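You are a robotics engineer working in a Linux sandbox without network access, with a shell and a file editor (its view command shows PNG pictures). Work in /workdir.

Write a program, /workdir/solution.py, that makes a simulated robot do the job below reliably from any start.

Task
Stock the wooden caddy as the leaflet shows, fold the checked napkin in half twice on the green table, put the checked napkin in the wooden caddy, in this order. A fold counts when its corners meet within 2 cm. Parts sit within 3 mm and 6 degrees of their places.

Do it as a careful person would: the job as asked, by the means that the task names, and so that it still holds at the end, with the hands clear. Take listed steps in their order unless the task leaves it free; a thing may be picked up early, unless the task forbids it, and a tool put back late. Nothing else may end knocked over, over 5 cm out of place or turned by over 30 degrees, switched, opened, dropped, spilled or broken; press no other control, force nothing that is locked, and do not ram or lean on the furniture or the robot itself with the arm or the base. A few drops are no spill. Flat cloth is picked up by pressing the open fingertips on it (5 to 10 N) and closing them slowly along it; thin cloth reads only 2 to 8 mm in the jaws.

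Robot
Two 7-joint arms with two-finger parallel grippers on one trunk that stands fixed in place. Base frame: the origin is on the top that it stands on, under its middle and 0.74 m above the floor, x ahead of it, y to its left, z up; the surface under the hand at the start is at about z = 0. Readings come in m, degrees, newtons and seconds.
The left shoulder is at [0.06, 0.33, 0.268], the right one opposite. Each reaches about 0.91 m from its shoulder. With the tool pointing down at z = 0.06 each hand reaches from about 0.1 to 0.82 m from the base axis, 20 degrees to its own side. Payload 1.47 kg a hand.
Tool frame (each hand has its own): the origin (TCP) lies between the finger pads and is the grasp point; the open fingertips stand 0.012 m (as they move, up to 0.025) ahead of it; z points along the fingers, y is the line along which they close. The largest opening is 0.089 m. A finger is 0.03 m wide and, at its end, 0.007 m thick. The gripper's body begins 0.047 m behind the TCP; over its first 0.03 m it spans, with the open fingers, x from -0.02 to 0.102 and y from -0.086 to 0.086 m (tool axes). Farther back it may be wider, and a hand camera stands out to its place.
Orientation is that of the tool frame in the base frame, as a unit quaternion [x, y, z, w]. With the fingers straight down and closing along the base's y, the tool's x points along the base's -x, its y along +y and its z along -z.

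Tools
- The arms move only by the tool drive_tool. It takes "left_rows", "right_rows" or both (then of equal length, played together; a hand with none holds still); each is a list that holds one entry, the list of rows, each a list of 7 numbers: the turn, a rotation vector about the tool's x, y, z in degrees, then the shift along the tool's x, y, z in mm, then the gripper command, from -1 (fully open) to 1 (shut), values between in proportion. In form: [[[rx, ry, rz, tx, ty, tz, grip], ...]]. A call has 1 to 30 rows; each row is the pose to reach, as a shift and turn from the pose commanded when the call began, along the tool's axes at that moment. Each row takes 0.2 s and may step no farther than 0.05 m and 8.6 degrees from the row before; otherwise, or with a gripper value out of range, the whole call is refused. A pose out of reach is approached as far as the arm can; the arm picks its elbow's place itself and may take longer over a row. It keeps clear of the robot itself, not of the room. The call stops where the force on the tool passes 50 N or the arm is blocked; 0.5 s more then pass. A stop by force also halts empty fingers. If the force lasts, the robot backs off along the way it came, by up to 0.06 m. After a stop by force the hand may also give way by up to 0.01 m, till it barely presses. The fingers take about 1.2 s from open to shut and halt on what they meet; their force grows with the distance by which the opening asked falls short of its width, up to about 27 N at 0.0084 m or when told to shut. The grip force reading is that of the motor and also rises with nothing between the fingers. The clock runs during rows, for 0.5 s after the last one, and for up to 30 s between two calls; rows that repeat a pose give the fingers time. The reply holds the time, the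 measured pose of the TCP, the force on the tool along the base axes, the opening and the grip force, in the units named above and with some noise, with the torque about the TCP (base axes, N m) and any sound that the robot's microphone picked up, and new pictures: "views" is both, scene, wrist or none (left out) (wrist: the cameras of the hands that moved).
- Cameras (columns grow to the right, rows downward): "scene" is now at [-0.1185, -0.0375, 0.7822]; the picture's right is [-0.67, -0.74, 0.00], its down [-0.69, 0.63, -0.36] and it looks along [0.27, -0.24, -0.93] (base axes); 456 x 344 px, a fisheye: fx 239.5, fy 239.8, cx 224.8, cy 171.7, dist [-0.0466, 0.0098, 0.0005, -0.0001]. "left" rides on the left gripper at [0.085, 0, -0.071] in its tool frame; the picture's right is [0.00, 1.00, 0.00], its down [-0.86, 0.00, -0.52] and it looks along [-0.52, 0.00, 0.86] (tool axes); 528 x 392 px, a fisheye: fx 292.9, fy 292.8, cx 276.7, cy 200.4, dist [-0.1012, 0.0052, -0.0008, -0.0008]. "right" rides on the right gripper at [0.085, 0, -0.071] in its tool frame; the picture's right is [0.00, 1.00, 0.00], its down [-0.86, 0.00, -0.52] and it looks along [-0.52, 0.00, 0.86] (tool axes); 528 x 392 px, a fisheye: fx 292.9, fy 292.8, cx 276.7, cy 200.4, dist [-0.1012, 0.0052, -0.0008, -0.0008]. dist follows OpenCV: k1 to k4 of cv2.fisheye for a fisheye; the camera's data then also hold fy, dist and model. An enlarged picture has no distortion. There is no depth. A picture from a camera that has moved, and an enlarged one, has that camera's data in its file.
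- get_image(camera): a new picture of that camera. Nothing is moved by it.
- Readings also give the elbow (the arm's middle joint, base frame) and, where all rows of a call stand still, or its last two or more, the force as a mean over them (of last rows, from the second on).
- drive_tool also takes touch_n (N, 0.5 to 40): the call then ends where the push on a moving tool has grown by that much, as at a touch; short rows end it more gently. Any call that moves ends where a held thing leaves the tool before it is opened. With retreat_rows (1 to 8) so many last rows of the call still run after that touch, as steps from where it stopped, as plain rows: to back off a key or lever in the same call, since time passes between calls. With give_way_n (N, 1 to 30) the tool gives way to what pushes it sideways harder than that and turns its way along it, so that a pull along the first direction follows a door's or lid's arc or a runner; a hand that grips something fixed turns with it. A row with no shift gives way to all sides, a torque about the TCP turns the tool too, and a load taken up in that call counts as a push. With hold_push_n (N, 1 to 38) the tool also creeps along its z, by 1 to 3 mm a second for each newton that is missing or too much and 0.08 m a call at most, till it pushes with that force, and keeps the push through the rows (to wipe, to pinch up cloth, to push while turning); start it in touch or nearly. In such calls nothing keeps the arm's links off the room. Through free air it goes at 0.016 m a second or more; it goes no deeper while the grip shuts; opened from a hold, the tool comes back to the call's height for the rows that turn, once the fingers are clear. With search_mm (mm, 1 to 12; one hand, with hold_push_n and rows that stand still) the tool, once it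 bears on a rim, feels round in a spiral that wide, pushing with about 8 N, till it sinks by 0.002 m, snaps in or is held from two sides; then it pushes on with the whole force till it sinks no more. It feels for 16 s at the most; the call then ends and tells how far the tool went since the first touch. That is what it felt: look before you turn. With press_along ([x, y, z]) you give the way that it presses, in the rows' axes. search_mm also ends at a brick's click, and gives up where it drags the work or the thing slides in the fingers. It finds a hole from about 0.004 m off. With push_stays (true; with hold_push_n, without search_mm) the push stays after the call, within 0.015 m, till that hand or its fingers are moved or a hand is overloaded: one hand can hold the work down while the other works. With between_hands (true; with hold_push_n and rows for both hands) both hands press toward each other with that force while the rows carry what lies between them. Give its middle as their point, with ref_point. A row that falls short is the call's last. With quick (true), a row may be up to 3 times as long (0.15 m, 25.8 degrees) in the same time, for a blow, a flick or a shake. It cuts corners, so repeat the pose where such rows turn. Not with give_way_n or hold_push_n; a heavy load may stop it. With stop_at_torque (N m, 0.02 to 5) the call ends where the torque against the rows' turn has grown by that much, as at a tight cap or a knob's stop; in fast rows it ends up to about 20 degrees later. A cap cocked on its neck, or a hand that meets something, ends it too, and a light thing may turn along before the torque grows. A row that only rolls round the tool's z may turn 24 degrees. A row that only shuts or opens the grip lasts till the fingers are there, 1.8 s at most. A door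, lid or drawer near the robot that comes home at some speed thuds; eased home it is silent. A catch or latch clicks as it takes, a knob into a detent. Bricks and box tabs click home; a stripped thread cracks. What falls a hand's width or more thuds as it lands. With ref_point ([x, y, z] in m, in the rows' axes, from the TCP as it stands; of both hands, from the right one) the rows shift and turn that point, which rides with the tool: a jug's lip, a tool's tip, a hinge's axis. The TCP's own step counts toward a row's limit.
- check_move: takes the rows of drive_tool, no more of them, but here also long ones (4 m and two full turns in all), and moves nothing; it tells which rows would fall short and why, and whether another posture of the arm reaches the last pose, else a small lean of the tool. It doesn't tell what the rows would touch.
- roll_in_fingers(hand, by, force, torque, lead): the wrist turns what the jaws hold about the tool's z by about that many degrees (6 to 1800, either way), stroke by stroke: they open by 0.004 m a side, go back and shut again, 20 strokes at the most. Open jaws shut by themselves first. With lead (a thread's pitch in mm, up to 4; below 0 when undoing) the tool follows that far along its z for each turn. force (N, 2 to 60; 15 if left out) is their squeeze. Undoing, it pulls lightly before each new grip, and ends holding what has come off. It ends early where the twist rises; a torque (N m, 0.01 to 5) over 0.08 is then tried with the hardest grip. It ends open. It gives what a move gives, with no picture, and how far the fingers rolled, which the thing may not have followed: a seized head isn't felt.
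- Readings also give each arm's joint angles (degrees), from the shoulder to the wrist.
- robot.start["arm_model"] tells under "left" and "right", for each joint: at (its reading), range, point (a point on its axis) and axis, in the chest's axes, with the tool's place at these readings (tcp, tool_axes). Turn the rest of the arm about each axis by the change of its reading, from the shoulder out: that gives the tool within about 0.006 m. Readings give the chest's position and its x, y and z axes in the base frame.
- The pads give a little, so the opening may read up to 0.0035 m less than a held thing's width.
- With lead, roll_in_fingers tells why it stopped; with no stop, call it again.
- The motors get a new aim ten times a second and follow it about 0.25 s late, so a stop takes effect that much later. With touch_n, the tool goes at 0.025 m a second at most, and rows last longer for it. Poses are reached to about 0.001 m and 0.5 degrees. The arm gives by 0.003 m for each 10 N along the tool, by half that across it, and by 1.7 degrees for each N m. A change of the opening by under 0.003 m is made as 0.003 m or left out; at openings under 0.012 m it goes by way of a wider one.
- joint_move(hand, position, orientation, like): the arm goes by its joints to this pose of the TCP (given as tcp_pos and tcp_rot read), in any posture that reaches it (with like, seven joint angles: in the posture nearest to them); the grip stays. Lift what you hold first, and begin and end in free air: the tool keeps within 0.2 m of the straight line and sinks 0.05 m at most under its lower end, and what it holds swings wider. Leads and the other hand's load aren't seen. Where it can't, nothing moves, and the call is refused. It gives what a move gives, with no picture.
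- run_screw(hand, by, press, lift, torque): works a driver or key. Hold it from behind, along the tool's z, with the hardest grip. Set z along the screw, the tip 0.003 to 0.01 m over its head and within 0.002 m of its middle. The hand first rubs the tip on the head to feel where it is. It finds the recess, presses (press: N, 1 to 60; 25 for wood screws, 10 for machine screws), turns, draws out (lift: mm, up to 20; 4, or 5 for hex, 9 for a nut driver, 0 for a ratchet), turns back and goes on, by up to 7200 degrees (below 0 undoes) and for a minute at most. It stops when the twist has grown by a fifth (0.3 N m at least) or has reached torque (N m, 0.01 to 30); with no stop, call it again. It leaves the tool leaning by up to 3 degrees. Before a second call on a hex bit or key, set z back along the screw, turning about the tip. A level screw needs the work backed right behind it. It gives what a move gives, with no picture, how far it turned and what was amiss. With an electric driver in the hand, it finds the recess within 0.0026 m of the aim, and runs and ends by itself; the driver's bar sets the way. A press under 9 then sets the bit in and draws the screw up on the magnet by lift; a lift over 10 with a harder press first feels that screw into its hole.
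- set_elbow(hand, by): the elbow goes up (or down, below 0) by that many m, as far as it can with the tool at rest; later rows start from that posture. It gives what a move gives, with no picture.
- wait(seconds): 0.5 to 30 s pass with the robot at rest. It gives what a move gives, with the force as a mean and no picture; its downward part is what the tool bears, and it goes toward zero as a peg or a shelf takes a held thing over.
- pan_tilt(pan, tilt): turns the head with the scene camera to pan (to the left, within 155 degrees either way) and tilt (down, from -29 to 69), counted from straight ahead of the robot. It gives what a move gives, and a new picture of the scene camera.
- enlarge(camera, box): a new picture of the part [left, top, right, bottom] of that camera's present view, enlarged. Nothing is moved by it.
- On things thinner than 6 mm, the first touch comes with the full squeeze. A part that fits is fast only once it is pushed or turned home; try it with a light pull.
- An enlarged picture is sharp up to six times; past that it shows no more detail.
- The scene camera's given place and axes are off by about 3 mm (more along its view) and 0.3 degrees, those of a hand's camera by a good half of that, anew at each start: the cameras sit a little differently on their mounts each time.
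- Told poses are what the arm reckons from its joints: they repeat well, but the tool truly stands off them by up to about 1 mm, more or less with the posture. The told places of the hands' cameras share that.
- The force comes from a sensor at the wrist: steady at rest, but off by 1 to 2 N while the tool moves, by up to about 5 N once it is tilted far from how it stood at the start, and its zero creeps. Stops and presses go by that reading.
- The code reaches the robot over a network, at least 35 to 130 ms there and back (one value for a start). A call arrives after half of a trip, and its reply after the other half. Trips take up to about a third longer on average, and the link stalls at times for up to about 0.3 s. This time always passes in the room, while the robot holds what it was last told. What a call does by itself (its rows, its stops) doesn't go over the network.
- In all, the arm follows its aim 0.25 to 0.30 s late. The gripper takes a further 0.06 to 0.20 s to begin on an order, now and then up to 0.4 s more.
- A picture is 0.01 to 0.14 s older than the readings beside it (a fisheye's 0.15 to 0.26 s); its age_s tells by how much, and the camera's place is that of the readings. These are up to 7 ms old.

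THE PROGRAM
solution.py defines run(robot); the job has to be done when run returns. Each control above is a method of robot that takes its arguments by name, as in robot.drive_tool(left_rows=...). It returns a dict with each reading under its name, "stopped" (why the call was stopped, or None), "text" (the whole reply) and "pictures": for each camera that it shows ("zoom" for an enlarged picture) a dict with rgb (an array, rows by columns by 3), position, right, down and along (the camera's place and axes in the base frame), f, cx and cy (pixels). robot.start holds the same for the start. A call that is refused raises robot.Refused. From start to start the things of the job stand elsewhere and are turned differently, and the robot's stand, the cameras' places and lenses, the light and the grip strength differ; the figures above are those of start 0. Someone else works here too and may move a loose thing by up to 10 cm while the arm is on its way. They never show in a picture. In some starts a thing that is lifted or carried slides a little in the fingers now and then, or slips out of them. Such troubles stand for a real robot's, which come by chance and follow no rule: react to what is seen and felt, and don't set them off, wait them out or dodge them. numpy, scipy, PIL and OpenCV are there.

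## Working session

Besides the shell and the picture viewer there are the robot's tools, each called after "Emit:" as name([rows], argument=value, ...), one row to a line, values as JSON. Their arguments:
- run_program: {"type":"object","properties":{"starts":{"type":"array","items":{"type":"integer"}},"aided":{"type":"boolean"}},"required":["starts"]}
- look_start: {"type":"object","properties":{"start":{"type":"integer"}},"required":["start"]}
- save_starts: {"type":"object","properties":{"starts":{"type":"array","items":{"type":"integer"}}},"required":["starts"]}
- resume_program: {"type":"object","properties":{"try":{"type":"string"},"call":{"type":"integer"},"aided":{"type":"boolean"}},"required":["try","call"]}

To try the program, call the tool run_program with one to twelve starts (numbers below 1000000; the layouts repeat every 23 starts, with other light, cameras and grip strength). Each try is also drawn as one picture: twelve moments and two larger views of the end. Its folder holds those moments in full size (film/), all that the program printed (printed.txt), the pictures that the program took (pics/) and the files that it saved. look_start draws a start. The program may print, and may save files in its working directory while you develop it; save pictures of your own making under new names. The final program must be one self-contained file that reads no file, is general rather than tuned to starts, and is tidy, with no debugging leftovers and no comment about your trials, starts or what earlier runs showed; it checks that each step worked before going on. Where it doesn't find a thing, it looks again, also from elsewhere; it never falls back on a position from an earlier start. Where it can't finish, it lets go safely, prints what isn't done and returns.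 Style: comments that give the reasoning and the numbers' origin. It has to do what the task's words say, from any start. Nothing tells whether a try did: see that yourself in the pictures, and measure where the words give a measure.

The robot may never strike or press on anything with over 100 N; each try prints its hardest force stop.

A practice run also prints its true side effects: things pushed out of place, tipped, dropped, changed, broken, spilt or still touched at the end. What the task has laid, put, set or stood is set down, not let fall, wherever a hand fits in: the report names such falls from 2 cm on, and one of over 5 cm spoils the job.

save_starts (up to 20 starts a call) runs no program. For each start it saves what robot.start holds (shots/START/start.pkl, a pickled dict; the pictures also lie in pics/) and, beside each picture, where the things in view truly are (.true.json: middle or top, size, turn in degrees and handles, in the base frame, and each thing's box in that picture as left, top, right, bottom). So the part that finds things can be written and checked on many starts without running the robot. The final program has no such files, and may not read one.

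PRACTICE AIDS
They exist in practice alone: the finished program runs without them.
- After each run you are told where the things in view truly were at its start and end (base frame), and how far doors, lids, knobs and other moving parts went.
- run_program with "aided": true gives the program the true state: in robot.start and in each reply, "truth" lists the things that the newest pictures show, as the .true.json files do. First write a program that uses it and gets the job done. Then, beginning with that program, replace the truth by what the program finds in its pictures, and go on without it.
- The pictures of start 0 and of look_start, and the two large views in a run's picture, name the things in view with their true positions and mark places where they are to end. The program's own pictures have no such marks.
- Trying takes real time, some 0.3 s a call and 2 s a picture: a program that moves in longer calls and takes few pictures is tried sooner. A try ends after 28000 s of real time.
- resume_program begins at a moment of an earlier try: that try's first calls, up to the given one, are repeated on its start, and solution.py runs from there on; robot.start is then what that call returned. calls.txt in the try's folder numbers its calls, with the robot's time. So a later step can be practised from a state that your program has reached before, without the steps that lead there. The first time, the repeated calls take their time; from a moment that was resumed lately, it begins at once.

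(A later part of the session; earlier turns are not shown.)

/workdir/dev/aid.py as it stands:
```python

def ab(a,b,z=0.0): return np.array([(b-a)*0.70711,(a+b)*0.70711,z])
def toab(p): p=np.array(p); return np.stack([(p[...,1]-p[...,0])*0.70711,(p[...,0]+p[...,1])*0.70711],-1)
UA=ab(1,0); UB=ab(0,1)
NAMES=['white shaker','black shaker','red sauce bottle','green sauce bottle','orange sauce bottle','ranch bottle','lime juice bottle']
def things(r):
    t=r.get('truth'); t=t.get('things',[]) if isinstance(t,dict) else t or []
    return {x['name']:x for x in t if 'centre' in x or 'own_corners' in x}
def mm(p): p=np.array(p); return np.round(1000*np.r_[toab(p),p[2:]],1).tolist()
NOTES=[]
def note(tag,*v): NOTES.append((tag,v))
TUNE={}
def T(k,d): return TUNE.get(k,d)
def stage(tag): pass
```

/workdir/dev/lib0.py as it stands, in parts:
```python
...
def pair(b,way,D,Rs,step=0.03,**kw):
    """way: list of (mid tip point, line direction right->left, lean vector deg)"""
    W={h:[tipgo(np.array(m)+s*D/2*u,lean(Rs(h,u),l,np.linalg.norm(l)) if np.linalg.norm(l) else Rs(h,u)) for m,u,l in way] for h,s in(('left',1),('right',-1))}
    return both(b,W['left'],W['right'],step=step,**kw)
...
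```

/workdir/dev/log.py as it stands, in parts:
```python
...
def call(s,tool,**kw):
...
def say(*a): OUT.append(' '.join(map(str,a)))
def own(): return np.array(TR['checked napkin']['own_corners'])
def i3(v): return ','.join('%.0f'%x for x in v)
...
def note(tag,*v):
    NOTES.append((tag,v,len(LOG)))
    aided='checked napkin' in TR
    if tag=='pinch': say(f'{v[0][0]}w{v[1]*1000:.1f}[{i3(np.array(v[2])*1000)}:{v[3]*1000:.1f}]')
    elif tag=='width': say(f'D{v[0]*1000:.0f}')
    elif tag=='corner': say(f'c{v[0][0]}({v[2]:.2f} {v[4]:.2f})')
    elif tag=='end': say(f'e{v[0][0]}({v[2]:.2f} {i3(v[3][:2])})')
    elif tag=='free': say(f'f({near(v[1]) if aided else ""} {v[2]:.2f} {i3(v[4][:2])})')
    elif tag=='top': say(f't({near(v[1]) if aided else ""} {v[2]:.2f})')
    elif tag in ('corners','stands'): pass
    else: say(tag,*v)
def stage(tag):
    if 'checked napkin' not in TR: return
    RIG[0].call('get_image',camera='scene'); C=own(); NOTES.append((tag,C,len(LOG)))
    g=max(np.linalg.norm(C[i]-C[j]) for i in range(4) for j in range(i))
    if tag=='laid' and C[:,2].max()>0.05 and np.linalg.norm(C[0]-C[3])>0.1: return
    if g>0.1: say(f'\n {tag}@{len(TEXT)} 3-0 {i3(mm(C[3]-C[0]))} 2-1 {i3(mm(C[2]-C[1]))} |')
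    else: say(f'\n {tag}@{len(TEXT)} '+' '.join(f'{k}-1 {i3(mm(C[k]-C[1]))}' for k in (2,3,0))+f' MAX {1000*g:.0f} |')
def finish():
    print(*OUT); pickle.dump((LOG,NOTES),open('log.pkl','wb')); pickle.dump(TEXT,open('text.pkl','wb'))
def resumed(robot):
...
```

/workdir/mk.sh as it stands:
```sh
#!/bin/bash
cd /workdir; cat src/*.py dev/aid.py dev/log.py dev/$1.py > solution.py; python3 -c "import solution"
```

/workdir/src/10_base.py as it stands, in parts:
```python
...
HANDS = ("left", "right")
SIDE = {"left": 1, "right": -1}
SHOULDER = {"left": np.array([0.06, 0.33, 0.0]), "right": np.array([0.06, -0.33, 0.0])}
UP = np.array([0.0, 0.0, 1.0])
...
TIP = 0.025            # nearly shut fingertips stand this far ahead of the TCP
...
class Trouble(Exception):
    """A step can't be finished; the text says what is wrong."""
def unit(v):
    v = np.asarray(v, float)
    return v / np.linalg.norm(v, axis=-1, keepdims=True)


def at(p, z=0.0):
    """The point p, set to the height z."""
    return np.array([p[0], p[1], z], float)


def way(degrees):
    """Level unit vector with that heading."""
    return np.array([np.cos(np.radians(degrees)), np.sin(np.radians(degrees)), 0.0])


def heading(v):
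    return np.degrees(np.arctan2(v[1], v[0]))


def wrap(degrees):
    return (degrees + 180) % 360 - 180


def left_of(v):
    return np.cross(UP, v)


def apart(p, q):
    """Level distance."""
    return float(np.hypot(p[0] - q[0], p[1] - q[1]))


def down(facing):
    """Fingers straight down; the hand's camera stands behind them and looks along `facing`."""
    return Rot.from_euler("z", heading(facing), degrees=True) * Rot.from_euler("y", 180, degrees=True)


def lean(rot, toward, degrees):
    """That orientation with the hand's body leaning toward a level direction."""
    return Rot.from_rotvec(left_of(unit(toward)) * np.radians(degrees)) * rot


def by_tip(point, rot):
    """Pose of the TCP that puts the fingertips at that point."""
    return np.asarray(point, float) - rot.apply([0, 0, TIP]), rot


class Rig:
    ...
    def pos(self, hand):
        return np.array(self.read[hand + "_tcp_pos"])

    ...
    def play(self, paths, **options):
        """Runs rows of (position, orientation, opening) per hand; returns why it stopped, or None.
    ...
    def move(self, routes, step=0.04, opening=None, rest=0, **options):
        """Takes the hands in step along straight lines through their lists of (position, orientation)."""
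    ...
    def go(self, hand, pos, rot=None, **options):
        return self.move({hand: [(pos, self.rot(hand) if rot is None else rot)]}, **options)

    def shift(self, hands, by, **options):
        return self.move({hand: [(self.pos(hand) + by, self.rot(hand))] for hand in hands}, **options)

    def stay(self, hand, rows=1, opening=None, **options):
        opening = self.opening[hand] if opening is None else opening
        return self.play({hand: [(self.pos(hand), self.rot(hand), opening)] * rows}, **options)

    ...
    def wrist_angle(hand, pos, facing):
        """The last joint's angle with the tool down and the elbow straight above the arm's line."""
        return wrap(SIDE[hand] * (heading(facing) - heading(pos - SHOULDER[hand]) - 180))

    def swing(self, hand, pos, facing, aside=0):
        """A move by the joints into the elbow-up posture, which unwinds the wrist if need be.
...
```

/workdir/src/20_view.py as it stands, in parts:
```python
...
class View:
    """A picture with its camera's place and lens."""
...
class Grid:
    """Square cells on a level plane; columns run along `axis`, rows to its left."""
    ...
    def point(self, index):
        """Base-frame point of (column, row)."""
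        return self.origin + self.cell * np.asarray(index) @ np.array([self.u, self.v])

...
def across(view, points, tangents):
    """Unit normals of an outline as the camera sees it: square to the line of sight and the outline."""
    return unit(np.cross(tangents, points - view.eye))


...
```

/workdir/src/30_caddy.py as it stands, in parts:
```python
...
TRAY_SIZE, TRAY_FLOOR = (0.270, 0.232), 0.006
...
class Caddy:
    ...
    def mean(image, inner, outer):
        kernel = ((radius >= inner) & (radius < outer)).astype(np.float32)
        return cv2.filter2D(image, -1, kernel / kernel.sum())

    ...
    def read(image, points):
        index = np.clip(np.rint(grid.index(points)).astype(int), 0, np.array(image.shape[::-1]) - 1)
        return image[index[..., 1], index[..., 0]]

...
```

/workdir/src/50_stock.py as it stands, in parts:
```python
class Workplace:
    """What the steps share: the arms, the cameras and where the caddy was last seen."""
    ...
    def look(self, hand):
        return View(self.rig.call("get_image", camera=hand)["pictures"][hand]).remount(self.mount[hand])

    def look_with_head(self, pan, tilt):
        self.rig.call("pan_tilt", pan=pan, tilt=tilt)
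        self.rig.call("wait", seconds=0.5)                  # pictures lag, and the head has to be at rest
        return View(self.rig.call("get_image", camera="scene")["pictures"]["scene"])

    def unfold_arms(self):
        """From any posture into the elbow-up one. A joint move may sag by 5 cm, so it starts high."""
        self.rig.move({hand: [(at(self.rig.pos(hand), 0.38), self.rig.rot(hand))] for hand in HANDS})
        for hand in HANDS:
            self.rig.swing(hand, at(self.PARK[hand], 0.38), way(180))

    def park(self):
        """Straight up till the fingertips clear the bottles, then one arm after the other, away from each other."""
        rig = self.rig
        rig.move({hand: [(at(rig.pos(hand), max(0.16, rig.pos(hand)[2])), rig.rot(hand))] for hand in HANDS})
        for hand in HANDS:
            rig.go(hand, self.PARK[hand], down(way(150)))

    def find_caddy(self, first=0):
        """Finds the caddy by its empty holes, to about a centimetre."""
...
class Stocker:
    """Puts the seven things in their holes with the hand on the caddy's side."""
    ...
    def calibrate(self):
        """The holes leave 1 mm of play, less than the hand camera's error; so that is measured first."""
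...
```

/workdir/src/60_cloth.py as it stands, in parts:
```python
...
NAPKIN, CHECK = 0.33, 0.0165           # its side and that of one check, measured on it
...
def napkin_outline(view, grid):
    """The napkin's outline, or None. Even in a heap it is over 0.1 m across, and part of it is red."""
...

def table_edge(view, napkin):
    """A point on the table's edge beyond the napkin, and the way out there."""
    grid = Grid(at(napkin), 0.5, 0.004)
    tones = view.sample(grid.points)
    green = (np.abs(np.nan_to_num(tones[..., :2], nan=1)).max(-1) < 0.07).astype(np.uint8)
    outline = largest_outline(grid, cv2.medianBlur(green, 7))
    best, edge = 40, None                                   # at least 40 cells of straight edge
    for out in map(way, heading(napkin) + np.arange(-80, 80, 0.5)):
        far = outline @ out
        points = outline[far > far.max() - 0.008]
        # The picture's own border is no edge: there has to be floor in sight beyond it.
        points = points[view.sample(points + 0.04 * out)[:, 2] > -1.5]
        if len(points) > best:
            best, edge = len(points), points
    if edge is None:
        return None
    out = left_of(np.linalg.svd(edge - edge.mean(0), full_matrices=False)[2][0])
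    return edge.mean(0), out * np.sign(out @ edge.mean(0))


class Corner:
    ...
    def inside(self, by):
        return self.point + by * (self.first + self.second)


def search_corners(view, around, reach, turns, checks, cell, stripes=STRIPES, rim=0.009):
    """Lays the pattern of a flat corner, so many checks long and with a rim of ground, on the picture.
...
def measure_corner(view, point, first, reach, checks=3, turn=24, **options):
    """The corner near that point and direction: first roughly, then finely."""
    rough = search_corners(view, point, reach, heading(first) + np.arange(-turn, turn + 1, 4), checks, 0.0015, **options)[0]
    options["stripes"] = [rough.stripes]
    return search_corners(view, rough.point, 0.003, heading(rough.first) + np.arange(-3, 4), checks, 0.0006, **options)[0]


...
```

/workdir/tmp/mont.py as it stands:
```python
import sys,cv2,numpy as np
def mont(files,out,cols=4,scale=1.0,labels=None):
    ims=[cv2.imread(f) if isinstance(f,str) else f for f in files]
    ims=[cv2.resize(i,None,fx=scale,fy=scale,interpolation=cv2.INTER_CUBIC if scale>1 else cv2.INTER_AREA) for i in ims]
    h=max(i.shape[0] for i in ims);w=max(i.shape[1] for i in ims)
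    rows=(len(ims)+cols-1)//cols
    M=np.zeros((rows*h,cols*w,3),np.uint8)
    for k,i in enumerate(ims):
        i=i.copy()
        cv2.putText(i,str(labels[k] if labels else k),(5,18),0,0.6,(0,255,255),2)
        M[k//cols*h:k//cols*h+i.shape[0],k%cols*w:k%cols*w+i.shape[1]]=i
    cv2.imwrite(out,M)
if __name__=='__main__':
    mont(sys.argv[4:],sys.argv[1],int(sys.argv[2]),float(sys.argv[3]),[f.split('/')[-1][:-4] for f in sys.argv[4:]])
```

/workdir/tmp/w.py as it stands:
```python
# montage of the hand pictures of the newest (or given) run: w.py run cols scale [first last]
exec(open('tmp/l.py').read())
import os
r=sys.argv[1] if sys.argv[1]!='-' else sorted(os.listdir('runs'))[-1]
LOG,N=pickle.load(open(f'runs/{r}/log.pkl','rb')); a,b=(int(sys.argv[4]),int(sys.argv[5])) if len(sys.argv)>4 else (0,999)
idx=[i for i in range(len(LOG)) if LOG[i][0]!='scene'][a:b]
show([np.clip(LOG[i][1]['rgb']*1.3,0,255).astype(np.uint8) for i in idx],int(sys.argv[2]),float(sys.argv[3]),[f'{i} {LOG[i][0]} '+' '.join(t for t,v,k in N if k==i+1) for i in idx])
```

View /workdir/start0/pics/000_scene.png

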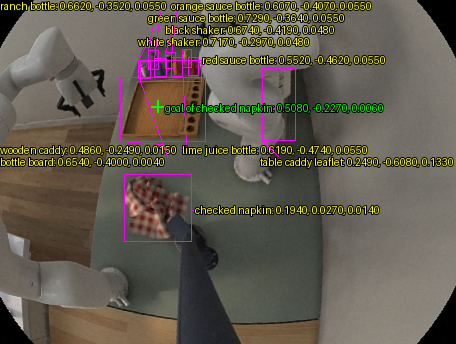

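```bash
cd /workdir && ls runs | tail -20 && cat tmp/l.py && cat runs/049_start44/printed.txt | head -30 && python3 tmp/w.py 049_start44 3 1.0
```

```text
034_start31
035_start31
036_start44
037_start44
038_start47
038_start48
039_start44
040_start44
041_start44
042_start44
043_start44
044_start44
045_start44
046_start44
047_start44
048_start44
049_start44
050_start44
051_start44
052_start44
import pickle,glob,sys,cv2,numpy as np
sys.path.insert(0,'/workdir/tmp')
from mont import mont
np.set_printoptions(precision=2,suppress=True,linewidth=170)
def src(*names):
    return ''.join(open(f).read() for f in sorted(glob.glob('/workdir/src/*.py')))+open('/workdir/dev/aid.py').read()
exec(src())
def logs(pat='runs/02[45]_*'):
    return {f.split('/')[1]:pickle.load(open(f,'rb')) for f in sorted(glob.glob(pat+'/log.pkl'))}
def show(ims,cols=4,scale=1.0,labels=None,out='tmp/a.png'): mont([np.ascontiguousarray(i[...,::-1]) if i.ndim==3 else cv2.cvtColor(i,cv2.COLOR_GRAY2BGR) for i in ims],out,cols,scale,labels)
import json
def load(f):
    c=json.load(open(f[:-4]+'.json')); c['rgb']=cv2.imread(f)[...,::-1].copy(); return c
def get(l,tag,i=0): return [x for x in l if x[0]==tag][i]
l[-19,-10] W3.5>3.5 
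 L 3:150,66,-172 0:148,60,-174 2:-137,72,-173 1:-141,67,-174 clasp W3.5 
 R 3:111,-19,-2 0:115,-24,-4 2:-113,-11,-3 1:-114,-16,-4 D124 
 50 3:89,-19,-47 0:92,-24,-49 2:-93,-18,-49 1:-97,-13,-49 
 hang 3:10,-3,-116 0:0,-8,-122 2:-4,-5,-118 1:-2,-10,-122 W 35,35 
 laid2@25 2-1 -10,-1,0 3-1 -6,-3,3 0-1 -1,-5,0 MAX 10 | 
 fold2@29 2-1 -10,-1,0 3-1 -4,-3,3 0-1 -1,-5,0 MAX 10 | el(0.19 -5,-4) lw3.2[-7,-12,2:2.7] er(0.26 6,5) rw11.9[-27,-5:3.1] D134 
 pinched@52 2-1 -11,-1,0 3-1 -11,9,5 0-1 1,1,0 MAX 15 | 
 raised@56 2-1 -10,-3,0 3-1 -16,6,3 0-1 1,3,0 MAX 18 | 
 in@59 2-1 1,1,-1 3-1 -19,8,4 0-1 1,4,1 MAX 22 | short@62 
 tray@67 2-1 0,1,-1 3-1 -19,8,4 0-1 0,4,1 MAX 21 |
```

View /workdir/tmp/a.png

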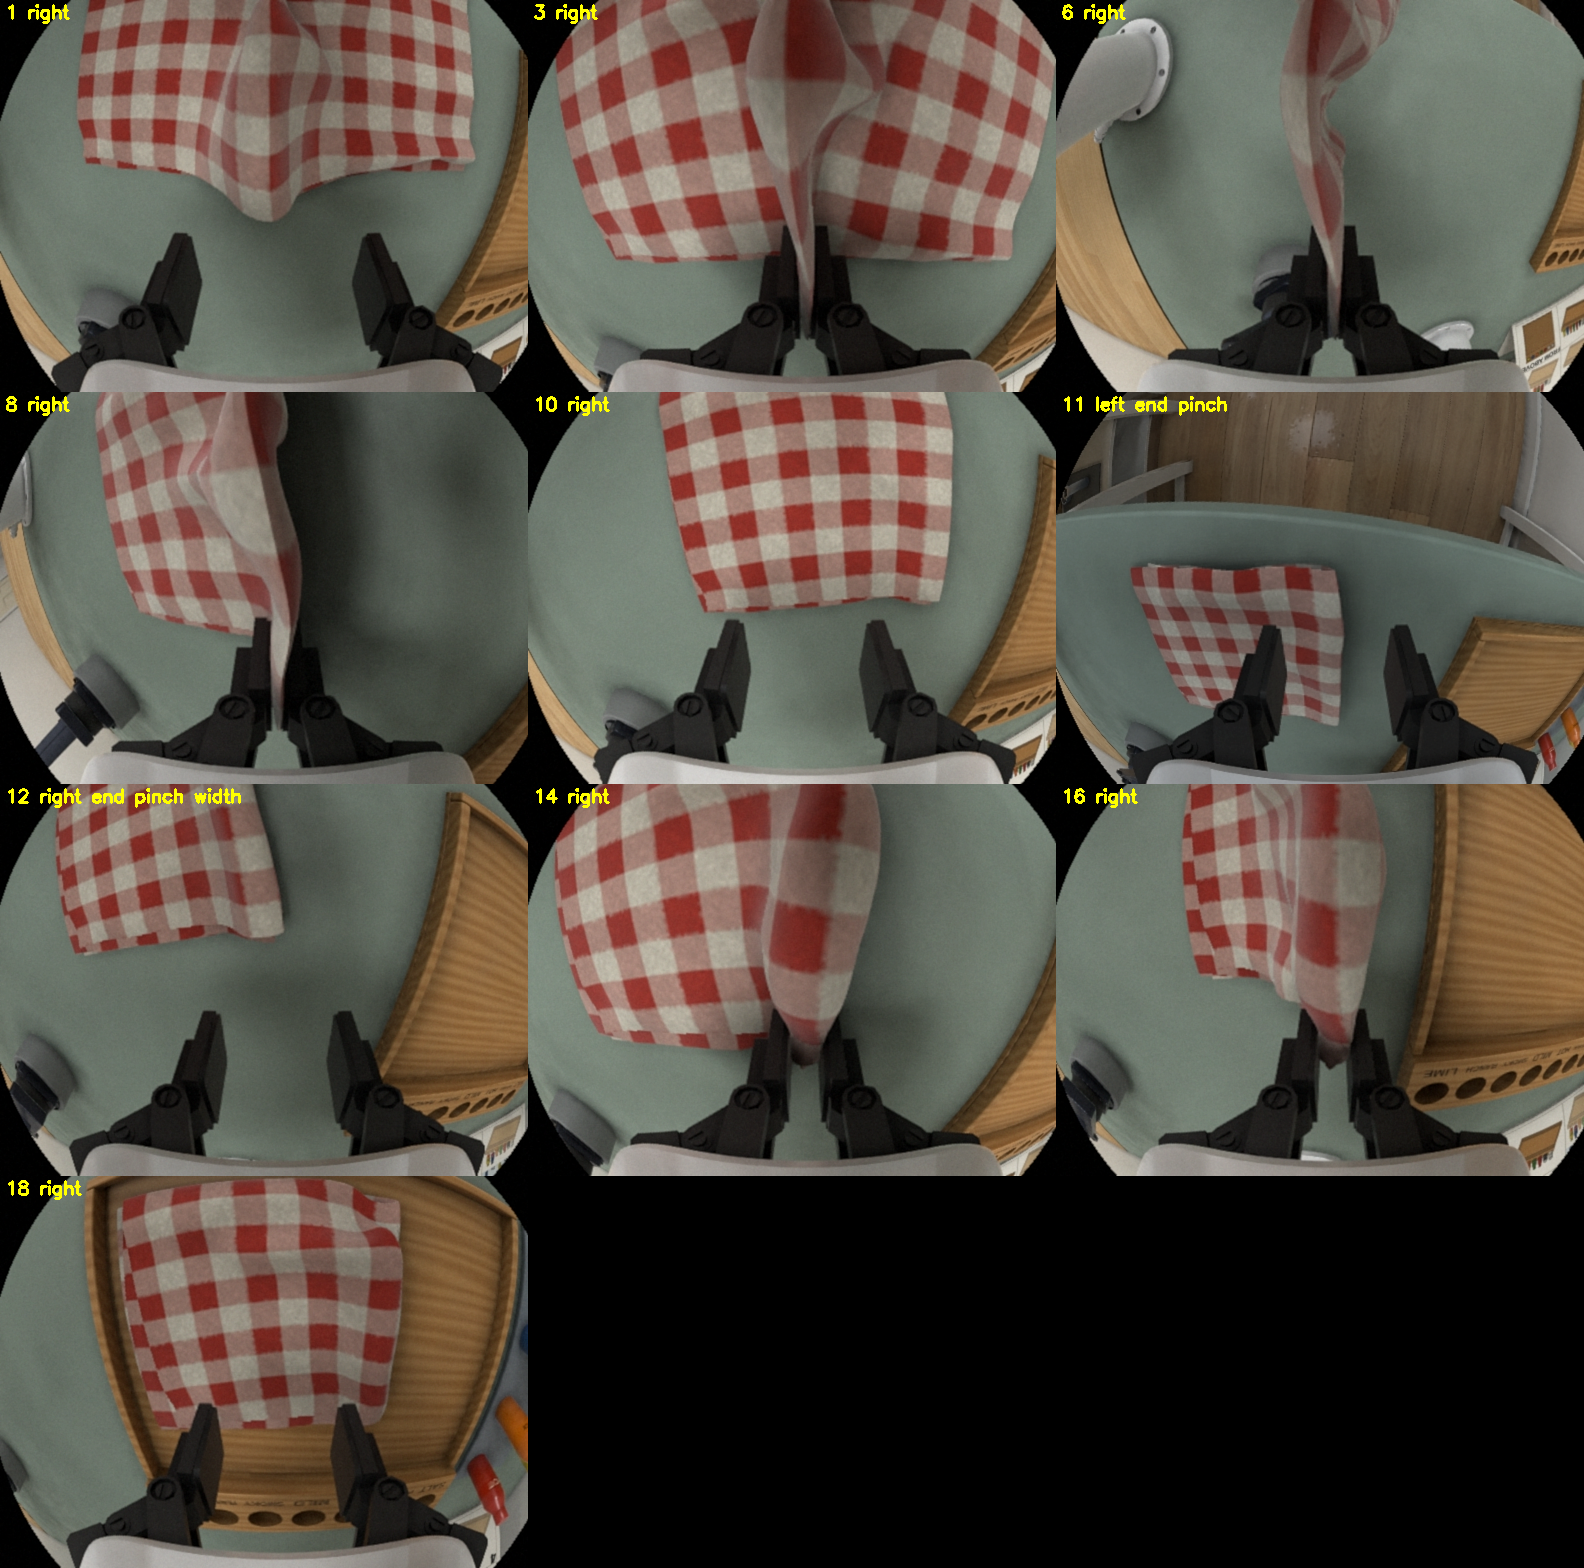

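```bash
cd /workdir && for r in 036_start44 038_start47 038_start48 051_start44 052_start44; do echo "== $r"; head -c 900 runs/$r/printed.txt; done; cat runs/049_start44/calls.txt | tail -3; nproc
```

```text
== 036_start44
STOP stopped (right hand): the arm was blocked; the commanded pose is now t cr(0.28 0.58) cr(0.25 0.35) cl(0.22 0.49) cl(0.24 0.27) lw2.1 rw2.4 D316 f(0:4,-2 0.37 -1,-7) f(1:2,2 0.28 7,3) 
 fold1@65 3-0 0,8,1 2-1 4,6,5 | t(0:2,-1 0.48) t(1:6,-1 0.81) 
 pressed1@76 3-0 2,5,2 2-1 4,6,3 | er(0.18 -2,-0) rw4.6 el(0.19 -7,-15) lw2.4 f(0:159,10 0.59 -11,4) f(0:1,4 0.41 -19,-3) 
 fold2@103 2-1 -7,7,6 3-1 -6,13,-1 0-1 0,18,0 MAX 18 | 
 pressed2@108 2-1 -21,17,0 3-1 -18,10,-2 0-1 -12,18,-1 MAX 27 | er(0.19 -4,-3) rw13.3 el(0.15 -4,-3) lw13.6 
 tray@132 3-0 -104,-26,0 2-1 -83,-47,20 |
== 038_start47
LEANT@21 wall@21 STOP stopped in row 6 (right hand): the arm was blocked (upper arm on somet cr(0.32 0.71) LEANT@27 wall@27 cr(0.20 0.46) LEANT@29 wall@33 cr(0.20 0.44) wall@35 wall@36 cl(0.23 0.52) wall@38 wall@39 short@40 wall@40 wall@41 wall@42 cl(0.23 0.28) wall@44 wall@45 wall@46 wall@47 lw1.6 wall@49 rw2.4 D317 f(0:2,-1 0.40 -2,-4) f(1:0,2 0.28 8,2) 
 fold1@71 3-0 1,8,2 2-1 4,6,5 | t(3:2,-2 0.46) t(1:-0,0 0.47) 
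 pressed1@82 3-0 -5,-1,2 2-1 5,6,1 | er(0.14 0,-1) rw8.8 el(0.26 -1,-9) lw2.8 short@101 f(0:67,-49 1.08 28,3) f(3:-0,-1 0.19 2,10) 
 fold2@109 3-0 -112,-35,73 2-1 -79,66,-10 | 
 pressed2@114 3-0 -113,-34,73 2-1 -79,68,-15 | er(0.17 22,-2) rw2.0 el(0.56 -18,32) TOUCH@127 TOUCH@128 TOUCH@129 TOUCH@130 lw2.4/0.7 STOP stopped in row 26 (right hand): the force on the tool passed its limit 
 tray@141 3-0 -128,-43,88 2-1 -105,-30,-25 |
== 038_start48
LEANT@21 wall@21 STOP stopped in row 6 (right hand): the arm was blocked (upper arm on somet cr(0.31 0.68) STOP stopped in row 6 (right hand): the arm was blocked (arm near the robot LEANT@27 wall@27 STOP stopped in row 3 (right hand): the arm was blocked (upper arm on somet cr(0.22 0.34) wall@29 wall@30 cl(0.20 0.39) wall@32 wall@33 wall@34 wall@35 lw2.4 wall@37 rw2.0 D315 f(0:3,-3 0.41 -20,-7) f(1:0,2 0.25 -12,28) 
 fold1@59 3-0 4,8,5 2-1 16,32,1 | t(3:-2,-3 0.43) t(1:8,12 0.37) 
 pressed1@70 3-0 6,3,0 2-1 18,38,1 | er(0.13 -2,-5) rw2.0/0.6 el(0.32 6,-29) lw0.0/0.0 f(1:41,83 0.70 4,27) f(3:64,-5 1.68 17,-18) 
 fold2@96 3-0 -84,-74,57 2-1 -42,20,-6 | 
 pressed2@101 3-0 -83,-74,57 2-1 -40,15,-6 | er(0.57 -8,6) rw8.4 el(2.43 41,-10) TOUCH@115 TOUCH@116 lw0.0 short@120 
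 tray@127 3-0 -127,-69,-4 2-1 -38,49,-16 |
== 051_start44
0 -10,-1 -4,-3 -1,-5 M10 | 
 lw4.6[-7,-1:2.8] P -10,-1 -4,-1 1,-4 M11 | clasp W0.0 C -11,-1 -3,0 0,-3 M11 | H -32,7 2,-9 3,-1 M46 | L -3,-23 25,-29 26,-26 M38 | R -1,-23 30,-30 30,-26 M42 | 
 short@28 short@29 short@30 short@31 lw12.3[-3:2.5] P 1,-26 29,-28 32,-26 M41 | TOUCH@34 STOP stopped in row 3 (right hand): the force on the tool passed its limit  clasp W0.0 C -1,-26 21,-32 30,-28 M41 | TOUCH@40 STOP stopped in row 4 (right hand): the force on the tool passed its limit  H -1,-28 23,-38 30,-33 M45 | TOUCH@42 L 19,-22 26,-40 55,-23 M60 | TOUCH@44 STOP stopped in row 2 (right hand): the force on the tool passed its limit  R 19,-22 28,-40 56,-23 M61 | 
 short@49 short@50 short@51 short@52 short@53 short@54 short@55 short@56 short@57 short@58 lw35.3[-10,-10,-13,-10,-12,-8:5.0] P 20,-19 8,-21 54,-18 M57 | TOUCH@61 STOP stopped in row 3 (right hand): the force on the tool passed its limit== 052_start44
0 -10,-1 -4,-3 -1,-5 M10 | 
 lw5.9[-5:2.5] P -10,-1 -4,1 0,-1 M10 | 2,26 rw3.2[-2:2.5] C -9,-1 -8,-1 -3,-4 M9 | H -8,-1 -5,-4 -6,-4 M8 | L -4,-1 -13,-6 -11,-8 M15 | R -5,-1 -12,-6 -11,-8 M14 | 

141 248.6 s drive_tool
142 248.7 s get_image
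143 248.7 s get_image
2
```

```bash
cd /workdir && cp src/70_fold.py dev/old_70_fold.txt && python3 - <<'EOF'
import re
s=open('src/60_cloth.py').read()
s=s.replace('''def table_edge(view, napkin):''','''class Patch:
    """The smallest rectangle round an outline; its `size` counts along `roughly` first, then across."""

    def __init__(self, outline, roughly):
        points = outline[:, :2].astype(np.float32)
        self.along = way(heading(roughly) + (cv2.minAreaRect(points)[2] - heading(roughly) + 45) % 90 - 45)
        axes = np.array([self.along, left_of(self.along)])
        low, high = (outline @ axes.T).min(0), (outline @ axes.T).max(0)
        self.outline, self.middle, self.size = outline, (low + high) / 2 @ axes, high - low
        self.filled = cv2.contourArea(points) / self.size.prod()

    def reach(self, point, toward, band=0.02):
        """How far the outline lies from a point in that direction, as the mean over a band."""
        offsets = self.outline - point
        far = offsets[np.abs(offsets @ left_of(toward)) < band] @ toward
        return np.median(far[far > far.mean()]) if len(far) > 10 else np.nan


def table_edge(view, napkin):''')
open('src/60_cloth.py','w').write(s)
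EOF
cat > src/70_hands.py <<'EOF'


class ClothHands:
    """The ways in which the hands take hold of cloth, carry it and let it go."""

    BITE = 0.04            # cloth gathered in a pinch; much less springs out from between the pads
    PLEAT_LOSS = 0.008     # of the bite, what doesn't come to lie beyond the fingertips when it is let out
    NARROW = 0.013         # the fingers make smaller openings only by way of wider ones
    ONE_LAYER = 0.0028     # a pleat of one layer reads 1.6 to 2.5 mm in the jaws, an empty grip 0

    def __init__(self, place):
        self.place, self.rig = place, place.rig
        self.grips = {}                                     # hand: (fingertips from the carried point, orientation)

    def tips(self, routes, **options):
        """Takes the fingertips through lists of (point, orientation)."""
        stopped = self.rig.move({hand: [by_tip(*pose) for pose in route] for hand, route in routes.items()}, **options)
        if stopped:
            raise Trouble(stopped)

    def look_at(self, hand, spot, facing, height=0.07, **options):
        """A view from nearly straight above the spot."""
        self.tips({hand: [(at(spot, height) + 0.01 * facing, down(facing))]}, rest=2, **options)
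        return self.place.look(hand)

    def holds(self, hand):
        return 0.0009 < self.rig.width(hand) < 0.02

    def pinch(self, hand, spot, facing, wide, out=None, rise=0.0, push=10):
        """Presses the open fingertips down about a spot, gathers all the layers and lifts them just off the table.

        With `out`, the finger on that side does all the sweeping, and the other one stands `rise` higher.
        If either bears no load, a layer slips under it; so the hand leans till the push acts midway."""
        rig, sweeps = self.rig, out is not None
        out = out if sweeps else left_of(facing)

        def rot(opening):
            return lean(down(facing), out, min(12, np.degrees(rise / ((opening if sweeps else wide) + 0.009))))

        self.tips({hand: [(at(spot, z), rot(wide)) for z in (0.06, 0.025, 0.009)]}, opening=wide, rest=2)
        free_force, free_torque = rig.force(hand), rig.torque(hand)
        rig.stay(hand, 8, hold_push_n=push)
        log = []
        for _ in range(5):
            force, torque = rig.force(hand) - free_force, rig.torque(hand) - free_torque
            outward = -(torque @ left_of(out) + TIP * force @ out) / max(force[2], 4)
            log.append(outward)
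            if abs(outward) < 0.15 * wide:
                break
            rise -= 0.035 * outward                         # 1 mm of rise shifts the push by about 25 mm
            rig.play({hand: [(*by_tip(rig.tip(hand), rot(wide)), wide)] * 4}, hold_push_n=push)
        tip, give = rig.tip(hand), rig.rot(hand) * rot(wide).inv()
        rows = [(*by_tip(tip - sweeps * (wide - opening) / 2 * out, give * rot(opening)), opening)
                for opening in np.linspace(wide, self.NARROW, int(wide / 0.0045))[1:]]
        rig.play({hand: rows + [(*rows[-1][:2], 0)] * 2}, hold_push_n=push)
        self.tips({hand: [(at(rig.tip(hand), 0.01), down(facing))]})
        note('pinch', hand, rig.width(hand), log, rise)

    def pinch_hem(self, hand, hem, facing, out, bite=BITE, rise=0.002):
        """The outer finger starts on the bare table and sweeps the cloth against the inner one."""
        wide = bite + 0.006
        self.pinch(hand, hem + (wide / 2 - bite) * out, facing, wide, out, rise, 8)

    def clasp(self, hand, spot, facing, wide):
        """Shuts on a ridge that already stands. Pressing would drag more cloth in and wedge it."""
        rig = self.rig
        self.tips({hand: [(at(spot, z), down(facing)) for z in (0.06, 0.005)]}, opening=wide)
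        rig.play({hand: [(rig.pos(hand), rig.rot(hand), opening)
                         for opening in (*np.linspace(wide, self.NARROW, 7)[1:], 0, 0)]})
        note('pinch', hand, rig.width(hand), [], 0)

    def rub(self, hand, spot, facing, push, by=None):
        """Presses the fingertips on the cloth and, if told to, drags its top layer by that much."""
        rig = self.rig
        self.tips({hand: [(at(spot, z), down(facing)) for z in (0.05, 0.02, 0.008)]}, opening=self.NARROW)
        rig.stay(hand, 7, hold_push_n=push)
        if by is not None:
            rig.shift([hand], by, step=0.008, hold_push_n=push)
        rig.shift([hand], 0.05 * UP)

    def carry(self, route, turn=Rot.identity(), step=0.025, **options):
        """Takes the grips, as one body, through a list of points; a list of turns goes with it row by row."""
        turns = [turn] * len(route) if isinstance(turn, Rot) else turn
        self.tips({hand: [(point + each.apply(offset), each * rot) for point, each in zip(route, turns)]
                   for hand, (offset, rot) in self.grips.items()}, step=step, **options)
        if not all(map(self.holds, self.grips)):
            raise Trouble("the napkin has slipped out of the fingers")

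    def let_out(self, hands, lead, bite=BITE):
        """Opens with the inner fingers standing still, which lets the pleats out the way they came."""
        rig, wide = self.rig, bite + 0.01
        rig.play({hand: [(rig.pos(hand) + opening / 2 * lead, rig.rot(hand), opening)
                         for opening in [*np.linspace(self.NARROW, wide, 5), wide, wide]] for hand in hands})
        self.grips = {hand: grip for hand, grip in self.grips.items() if hand not in hands}
        self.rig.shift(hands, 0.06 * UP)
EOF
rm src/70_fold.py
cat > src/80_fold.py <<'EOF'


class Folder(ClothHands):
    """Spreads the napkin, folds it twice and lays it in the caddy's tray.

    It works in a lane beside the caddy that runs `out` to the table's edge; `side` is to the left of that."""

    LET_OUT = ClothHands.BITE - ClothHands.PLEAT_LOSS
    DROP = NAPKIN - LET_OUT                 # how far the napkin hangs from the fingertips
    INSET = 0.012                           # of a pinch from the corner: nearly half a finger's width

    def __init__(self, place):
        super().__init__(place)
        self.near, self.far = HANDS[::-1] if place.caddy.middle[1] < 0 else HANDS       # to the caddy
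        outline, whole = self.find_napkin()
        edge, self.out = table_edge(whole, outline.mean(0))
        self.side = left_of(self.out)
        self.lead = SIDE[self.near] * self.side                                         # toward the caddy
        # The lane's middle at the edge; the fingers need 37 mm between the napkin and the tray's floor.
        self.brink = (edge @ self.out) * self.out + (
            place.caddy.tray @ self.lead - TRAY_SIZE[0] / 2 - 0.037 - NAPKIN / 2) * self.lead

    def find_napkin(self):
        """The napkin's outline, and the head's view that shows it."""
        self.place.park()
        for pose in self.place.HEAD_POSES:
            view = self.place.look_with_head(*pose)
            outline = napkin_outline(view, Grid([0.35, 0, 0.005], (0.55, 0.8), 0.003))
            if outline is not None:
                return outline, view
        raise Trouble("I can't find the napkin")

    def survey(self, around, z=0.004):
        """The rectangle round the folded napkin, from the near hand right above it."""
        for _ in range(4):
            view = self.look_at(self.near, around, -self.out, 0.17, opening=0.085)
            outline = napkin_outline(view, Grid(at(around, z), 0.3, 0.001))
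            if outline is None:
                around = self.find_napkin()[0].mean(0)
                continue
            patch = Patch(outline, self.lead)
            if apart(patch.middle, around) < 0.025:         # else the picture may cut it off
                note('patch', patch)
                return patch
            around = patch.middle
        raise Trouble("I can't see the whole napkin from above")

    def find_corners(self):
        """The flat corners that the head sees, the plainest first."""
        outline, whole = self.find_napkin()
        pixels = whole.pixels(outline)
        box = np.clip([pixels.min(0) - 20, pixels.max(0) + 20], 0, whole.tone.shape[1::-1]).astype(int)
        view = View(self.rig.call("enlarge", camera="scene", box=box.ravel().tolist())["pictures"]["zoom"])
        return search_corners(view, at(outline.min(0) + outline.max(0), 0.004) / 2, 0.7 * np.ptp(outline, axis=0).max(),
                              range(0, 360, 6), 2, 0.002)

    @staticmethod
    def hems(hand, corner):
        """Directions from a corner that the hand is to take: along the hem to be held, and along the side."""
        return (corner.first, corner.second)[::SIDE[hand]]

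    def facing(self, hand, corner):
        """Along the held hem, from the right hand to the left."""
        return -SIDE[hand] * self.hems(hand, corner)[0]

    def choose_pair(self, corners):
        """Two corners {hand: corner} at the ends of one hem, which the stripes tell, with room for both hands."""
        def suits(hand, corner):
            return abs(self.rig.wrist_angle(hand, corner.point, self.facing(hand, corner))) < 165

        pairs = [(left.misfit + right.misfit, left, right) for left in corners for right in corners
                 if left.stripes == (right.stripes[1], 1 - right.stripes[0]) and left.point[1] - right.point[1] > 0.18
                 and suits("left", left) and suits("right", right)]
        return dict(zip(HANDS, min(pairs, key=lambda pair: pair[0])[1:])) if pairs else None

    def approach(self, hand, corner):
        """Comes from in front with the elbow turned outward: folded up tight, it would stick out behind."""
        ahead = unit(at(corner.point - SHOULDER[hand] + [0.2, 0, 0]))
        self.rig.swing(hand, at(corner.point + 0.1 * ahead, 0.17), self.facing(hand, corner), 30 * (hand == self.near))

    def draw_out(self, hand, corner):
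        """Drags the corner away from the rest, by a bite's length."""
        by = -self.BITE * self.hems(hand, corner)[1]
        self.rub(hand, corner.inside(CHECK), self.facing(hand, corner), 3, by)
        corner.point = corner.point + by

    def flatten(self, hand, corner):
        """Measures the corner from close by, and draws it out till its pattern shows no pleat within the bite."""
        for drags in range(3):
            view = self.look_at(hand, corner.point, self.facing(hand, corner))
            corner = measure_corner(view, corner.point, corner.first, 0.02, 2, stripes=[corner.stripes])
            wider = measure_corner(view, corner.point, corner.first, 0.003, 4, 4, stripes=[corner.stripes])
            note('corner', hand, corner.point, corner.misfit, wider.point, wider.misfit)
            if corner.misfit > 0.5:
                raise Trouble("the napkin's corner isn't where I saw it")
            if wider.misfit < T('flat', 0.40):
                return wider
            if drags < 2:
                self.draw_out(hand, corner)
        return corner

    def take_corner(self, hand, corner):
        for _ in range(3):
            along, inward = self.hems(hand, corner)
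            self.pinch_hem(hand, corner.point + self.INSET * along, self.facing(hand, corner), -inward)
            if self.holds(hand) and self.rig.width(hand) < self.ONE_LAYER:
                self.rig.shift([hand], 0.012 * UP)
                return
            doubled = self.holds(hand)
            self.let_out([hand], -inward)
            if doubled:
                self.draw_out(hand, corner)
            corner = self.flatten(hand, corner)
        raise Trouble("I can't pinch a single corner of the napkin")

    def stretch(self):
        """Draws the held hem taut, to about 1 N; returns the distance between the hands."""
        rig = self.rig

        def pull():
            return (rig.force("right") - rig.force("left")) @ self.side / 2

        slack = pull()
        while pull() - slack < 0.75 and apart(rig.pos("left"), rig.pos("right")) < NAPKIN + 0.01:
            rig.move({hand: [(rig.pos(hand) + 0.004 * SIDE[hand] * self.side, rig.rot(hand))] for hand in HANDS})
        return apart(rig.pos("left"), rig.pos("right")) - 0.002 * (pull() - slack)    # the arms give 2 mm a newton

    def hang_up(self, hands, width):
        """Lifts the held corners and brings them over the lane, that far apart."""
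        rig, routes = self.rig, {}
        self.grips = {hand: (SIDE[hand] * width / 2 * self.side, down(self.side)) for hand in hands}
        for hand in hands:
            tip, turn = rig.tip(hand), heading(rig.facing(hand))
            goal = self.brink - 0.075 * self.out + self.grips[hand][0]
            routes[hand] = [(at(tip + part * (goal - tip), z),
                             down(way(turn + min(1, 1.6 * part) * wrap(heading(self.side) - turn))))
                            for part, z in ((0.15, 0.12), (0.35, 0.25), (1, 0.36))]
        self.tips(routes, step=0.03)

    def sweep(self, way_points, **options):
        """Carries along the lane through (distance beyond the edge, height)."""
        self.carry([at(self.brink + far * self.out, z) for far, z in way_points], **options)

    def take_hem(self):
        """Ends with the napkin hanging from a taut hem; returns the held corners' stripes."""
        corners = self.choose_pair(self.find_corners())
        if not corners:
            raise Trouble("I can't see two corners of one hem")
        for hand in (self.near, self.far):
            self.approach(hand, corners[hand])
            corners[hand] = self.flatten(hand, corners[hand])
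        for hand in (self.far, self.near):
            self.take_corner(hand, corners[hand])
        self.hang_up(HANDS, 0.26)
        width = self.stretch()
        note('width', width)
        self.grips = {hand: (SIDE[hand] * width / 2 * self.side, down(self.side)) for hand in HANDS}
        if abs(width - (NAPKIN - self.INSET)) > 0.015:
            raise Trouble("the hands don't hold the two ends of one hem")
        return {hand: corners[hand].stripes for hand in HANDS}

    def fold_once(self):
        """Lays the napkin's lower half on the table and brings the held hem over onto the free one."""
        stripes, drop = self.take_hem(), self.DROP
        # Hung beyond the table's edge and drawn in over it, the cloth is brushed free of folds.
        self.sweep([(0.025, drop + 0.045), (0.025, drop - 0.065), (-0.045, drop - 0.08), (-0.175, 0.145), (-0.285, 0.10),
                    (-0.27, 0.25), (-0.28, drop + 0.02)])
        # It trails till the spine lies 4 cm inside the edge; then the hands come back to look at the free hem.
        self.sweep([(-0.25, drop - 0.005), (-0.15, drop - 0.04), (-0.04, 0.17), (0.065, 0.10), (-0.02, 0.125)], rest=2)
        free = {}
        for hand in HANDS:
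            due = at(self.brink - 0.19 * self.out + SIDE[hand] * NAPKIN / 2 * self.side, 0.002)
            first = -self.side if hand == "left" else self.out
            free[hand] = measure_corner(self.place.look(hand), due, first, 0.03)
            note('free', hand, free[hand].point, free[hand].misfit, free[hand].stripes, mm(free[hand].point - due))
            if free[hand].misfit > 0.7 or abs((free[hand].point - due) @ self.out) > 0.018:
                raise Trouble("the napkin doesn't hang flat from the fingers")
        stage('laid')
        hem = free["left"].point - free["right"].point
        turn = Rot.from_euler("z", heading(hem) - heading(self.side), degrees=True)
        middle, out = free["right"].point + hem / 2, turn.apply(self.out)
        self.carry([at(middle + (self.LET_OUT + short) * out, z)
                    for short, z in ((0.07, 0.09), (0.025, 0.045), (0.003, 0.02), (0, 0.01))], turn, 0.02)
        self.let_out(HANDS, -out)
        stage('fold1')
        for hand in HANDS:
            self.rub(hand, free[hand].inside(0.02), self.side, 10)          # takes the pinch's pleat out
        for hand in HANDS:
            self.match_corner(hand, free[hand], stripes[hand], self.side)
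        stage('pressed1')
        return middle + NAPKIN / 4 * out

    def match_corner(self, hand, lower, stripes, facing):
        """Drags the top layer's corner, which its pattern shows, onto the lower one."""
        for _ in range(3):
            view = self.look_at(hand, lower.point, facing)
            top = measure_corner(view, at(lower.point, 0.003), lower.first, 0.015, 4, 8, stripes=[stripes], rim=0)
            gap = at(lower.point - top.point)
            note('top', hand, top.point, top.misfit, gap)
            if np.linalg.norm(gap) < T('gap', 0.007):
                return
            self.rub(hand, top.inside(0.02), facing, 3, gap)

    def fold_again(self, around):
        """Lifts the strip by its middle, so that its halves hang side by side, and lays them down together."""
        rig, near, far = self.rig, self.near, self.far
        self.place.park()
        rig.swing(near, at(around, 0.2), -self.out)
        strip = self.survey(around)
        if np.any(np.abs(strip.size - [NAPKIN, NAPKIN / 2]) > [0.02, 0.025]) or strip.filled < 0.85:
            raise Trouble("the first fold isn't even")
        lead = strip.along
        out = left_of(lead) * np.sign(left_of(lead) @ self.out)
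        middle = strip.middle + (strip.reach(strip.middle, lead, 0.05) - strip.reach(strip.middle, -lead, 0.05)) / 2 * lead
        hems = middle - strip.reach(middle, -out) * out
        note('mid', middle, hems)
        self.tips({near: [(at(hems - 0.06 * out, 0.15), down(-out))]})
        rig.swing(far, at(hems + 0.2 * out, 0.2), -out)
        # Narrower than 7 cm, a pinch on top of the cloth gathers only the upper layer.
        self.pinch(far, hems + 0.142 * out, -out, 0.07)
        # The far hand leans away to make room for the near one's camera.
        tilted = lean(down(-out), out, 22)
        self.tips({far: [(at(rig.tip(far), 0.016), tilted)]})
        spine = at(rig.tip(far))
        self.look_at(near, spine - 0.126 * out, -out)
        self.clasp(near, spine - 0.126 * out, -out, 0.07)
        ridge = at(rig.tip(far) + rig.tip(near)) / 2
        self.grips = {far: (spine - ridge + 0.006 * UP, tilted), near: (at(rig.tip(near)) - ridge, down(-out))}
        self.place.look(near); stage('clasped')
        self.carry([at(ridge, 0.05)], rest=2)
        self.place.look(near); stage('lifted')
        # Free of the table at 0.17 m, it is set down trailing and drawn flat; the hands tip forward with the crease.
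        path = [(0, 0.17, 0), (-0.14, 0.17, 0)], [(-0.13, 0.135, 0), (-0.06, 0.11, 0), (0.02, 0.05, 12), (0.06, 0.012, 25)]
        for part in path:
            self.carry([at(ridge + ahead * lead, z) for ahead, z, _ in part],
                       [lean(Rot.identity(), lead, tip) for _, _, tip in part], 0.02, rest=3)
        self.let_out(HANDS, lead)
        stage('fold2')
        self.tips({far: [(at(rig.tip(far) + 0.15 * out, 0.17), down(-out))]})
        return ridge + 0.01 * lead

    def stow(self, around):
        """Takes the packet by the middle of its crease, which encloses all its layers, and trails it into the tray."""
        caddy, hand, bite = self.place.caddy, self.near, T('bite', 0.06)
        packet = self.survey(around, 0.006)
        lead = packet.along
        facing = left_of(lead) * -np.sign(left_of(lead) @ self.out)
        crease = packet.middle + packet.reach(packet.middle, lead) * lead
        self.pinch_hem(hand, crease, facing, lead, bite, 0.0025)
        self.place.look(hand); stage('pinched')
        self.grips = {hand: (np.zeros(3), down(facing))}
        self.carry([at(self.rig.tip(hand) + 0.01 * lead, 0.05)])
        # The pleat, let out, brings the packet's middle onto the tray's.
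        into = caddy.along * np.sign(caddy.along @ lead)
        end = caddy.tray + (NAPKIN / 4 - bite + self.PLEAT_LOSS) * into
        turn = Rot.from_euler("z", heading(into) - heading(lead), degrees=True)
        self.carry([at(end - short * into, z) for short, z in ((0.235, 0.075), (0.145, 0.075), (0.06, 0.05), (0, 0.02))],
                   turn, 0.02, rest=2)
        self.place.look(hand); stage('in')
        self.let_out([hand], into, bite)
        self.survey(caddy.tray, 0.012)
        stage('tray')
EOF
python3 - <<'EOF'
s=open('/workdir/dev/log.py').read()
s=s.replace('''    elif tag=='top': say(f't({near(v[1]) if aided else ""} {v[2]:.2f})')''','''    elif tag=='top': say(f't({i3(mm(v[1]-own()[3 if v[0]=="left" else 2])[:2]) if aided else ""} {v[2]:.2f} g{i3(mm(v[3])[:2])})')
    elif tag=='patch': say(f'P({i3(v[0].size*1000)} {v[0].filled:.2f})')
    elif tag=='mid': say('mid',i3(mm(v[1]-own().mean(0))[:2]) if aided else '')''')
s=s.replace("""    if g>0.1: say(f'\\n {tag}@{len(TEXT)} 3-0 {i3(mm(C[3]-C[0]))} 2-1 {i3(mm(C[2]-C[1]))} |')
    else: say(f'\\n {tag}@{len(TEXT)} '+' '.join(f'{k}-1 {i3(mm(C[k]-C[1]))}' for k in (2,3,0))+f' MAX {1000*g:.0f} |')""",
"""    if tag in ('clasped','lifted'): say(tag[0].upper(),i3([1000*(C[k]-RIG[0].tip('right'))@UA for k in (3,0,2,1)]))
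    elif g>0.1: say(f'\\n {tag}@{len(TEXT)} {i3(mm(C[3]-C[0])[:2])} {i3(mm(C[2]-C[1])[:2])} |')
    else: say(f'\\n {tag}@{len(TEXT)} '+' '.join(i3(mm(C[k]-C[1])[:2]) for k in (2,3,0))+f' M{1000*g:.0f} |')""")
open('/workdir/dev/log.py','w').write(s)
EOF
cat > dev/e4.py <<'EOF'
def run(robot):
    try:
        w=Workplace(robot); w.unfold_arms(); w.find_caddy(); s=Stocker(w); s.calibrate()
        f=Folder(w); f.stow(f.fold_again(f.fold_once()))
    except Trouble as e: say('TROUBLE',e)
    except Exception: say(traceback.format_exc()[-600:])
    finish()
EOF
./mk.sh e4
```

```text
(no output)
```

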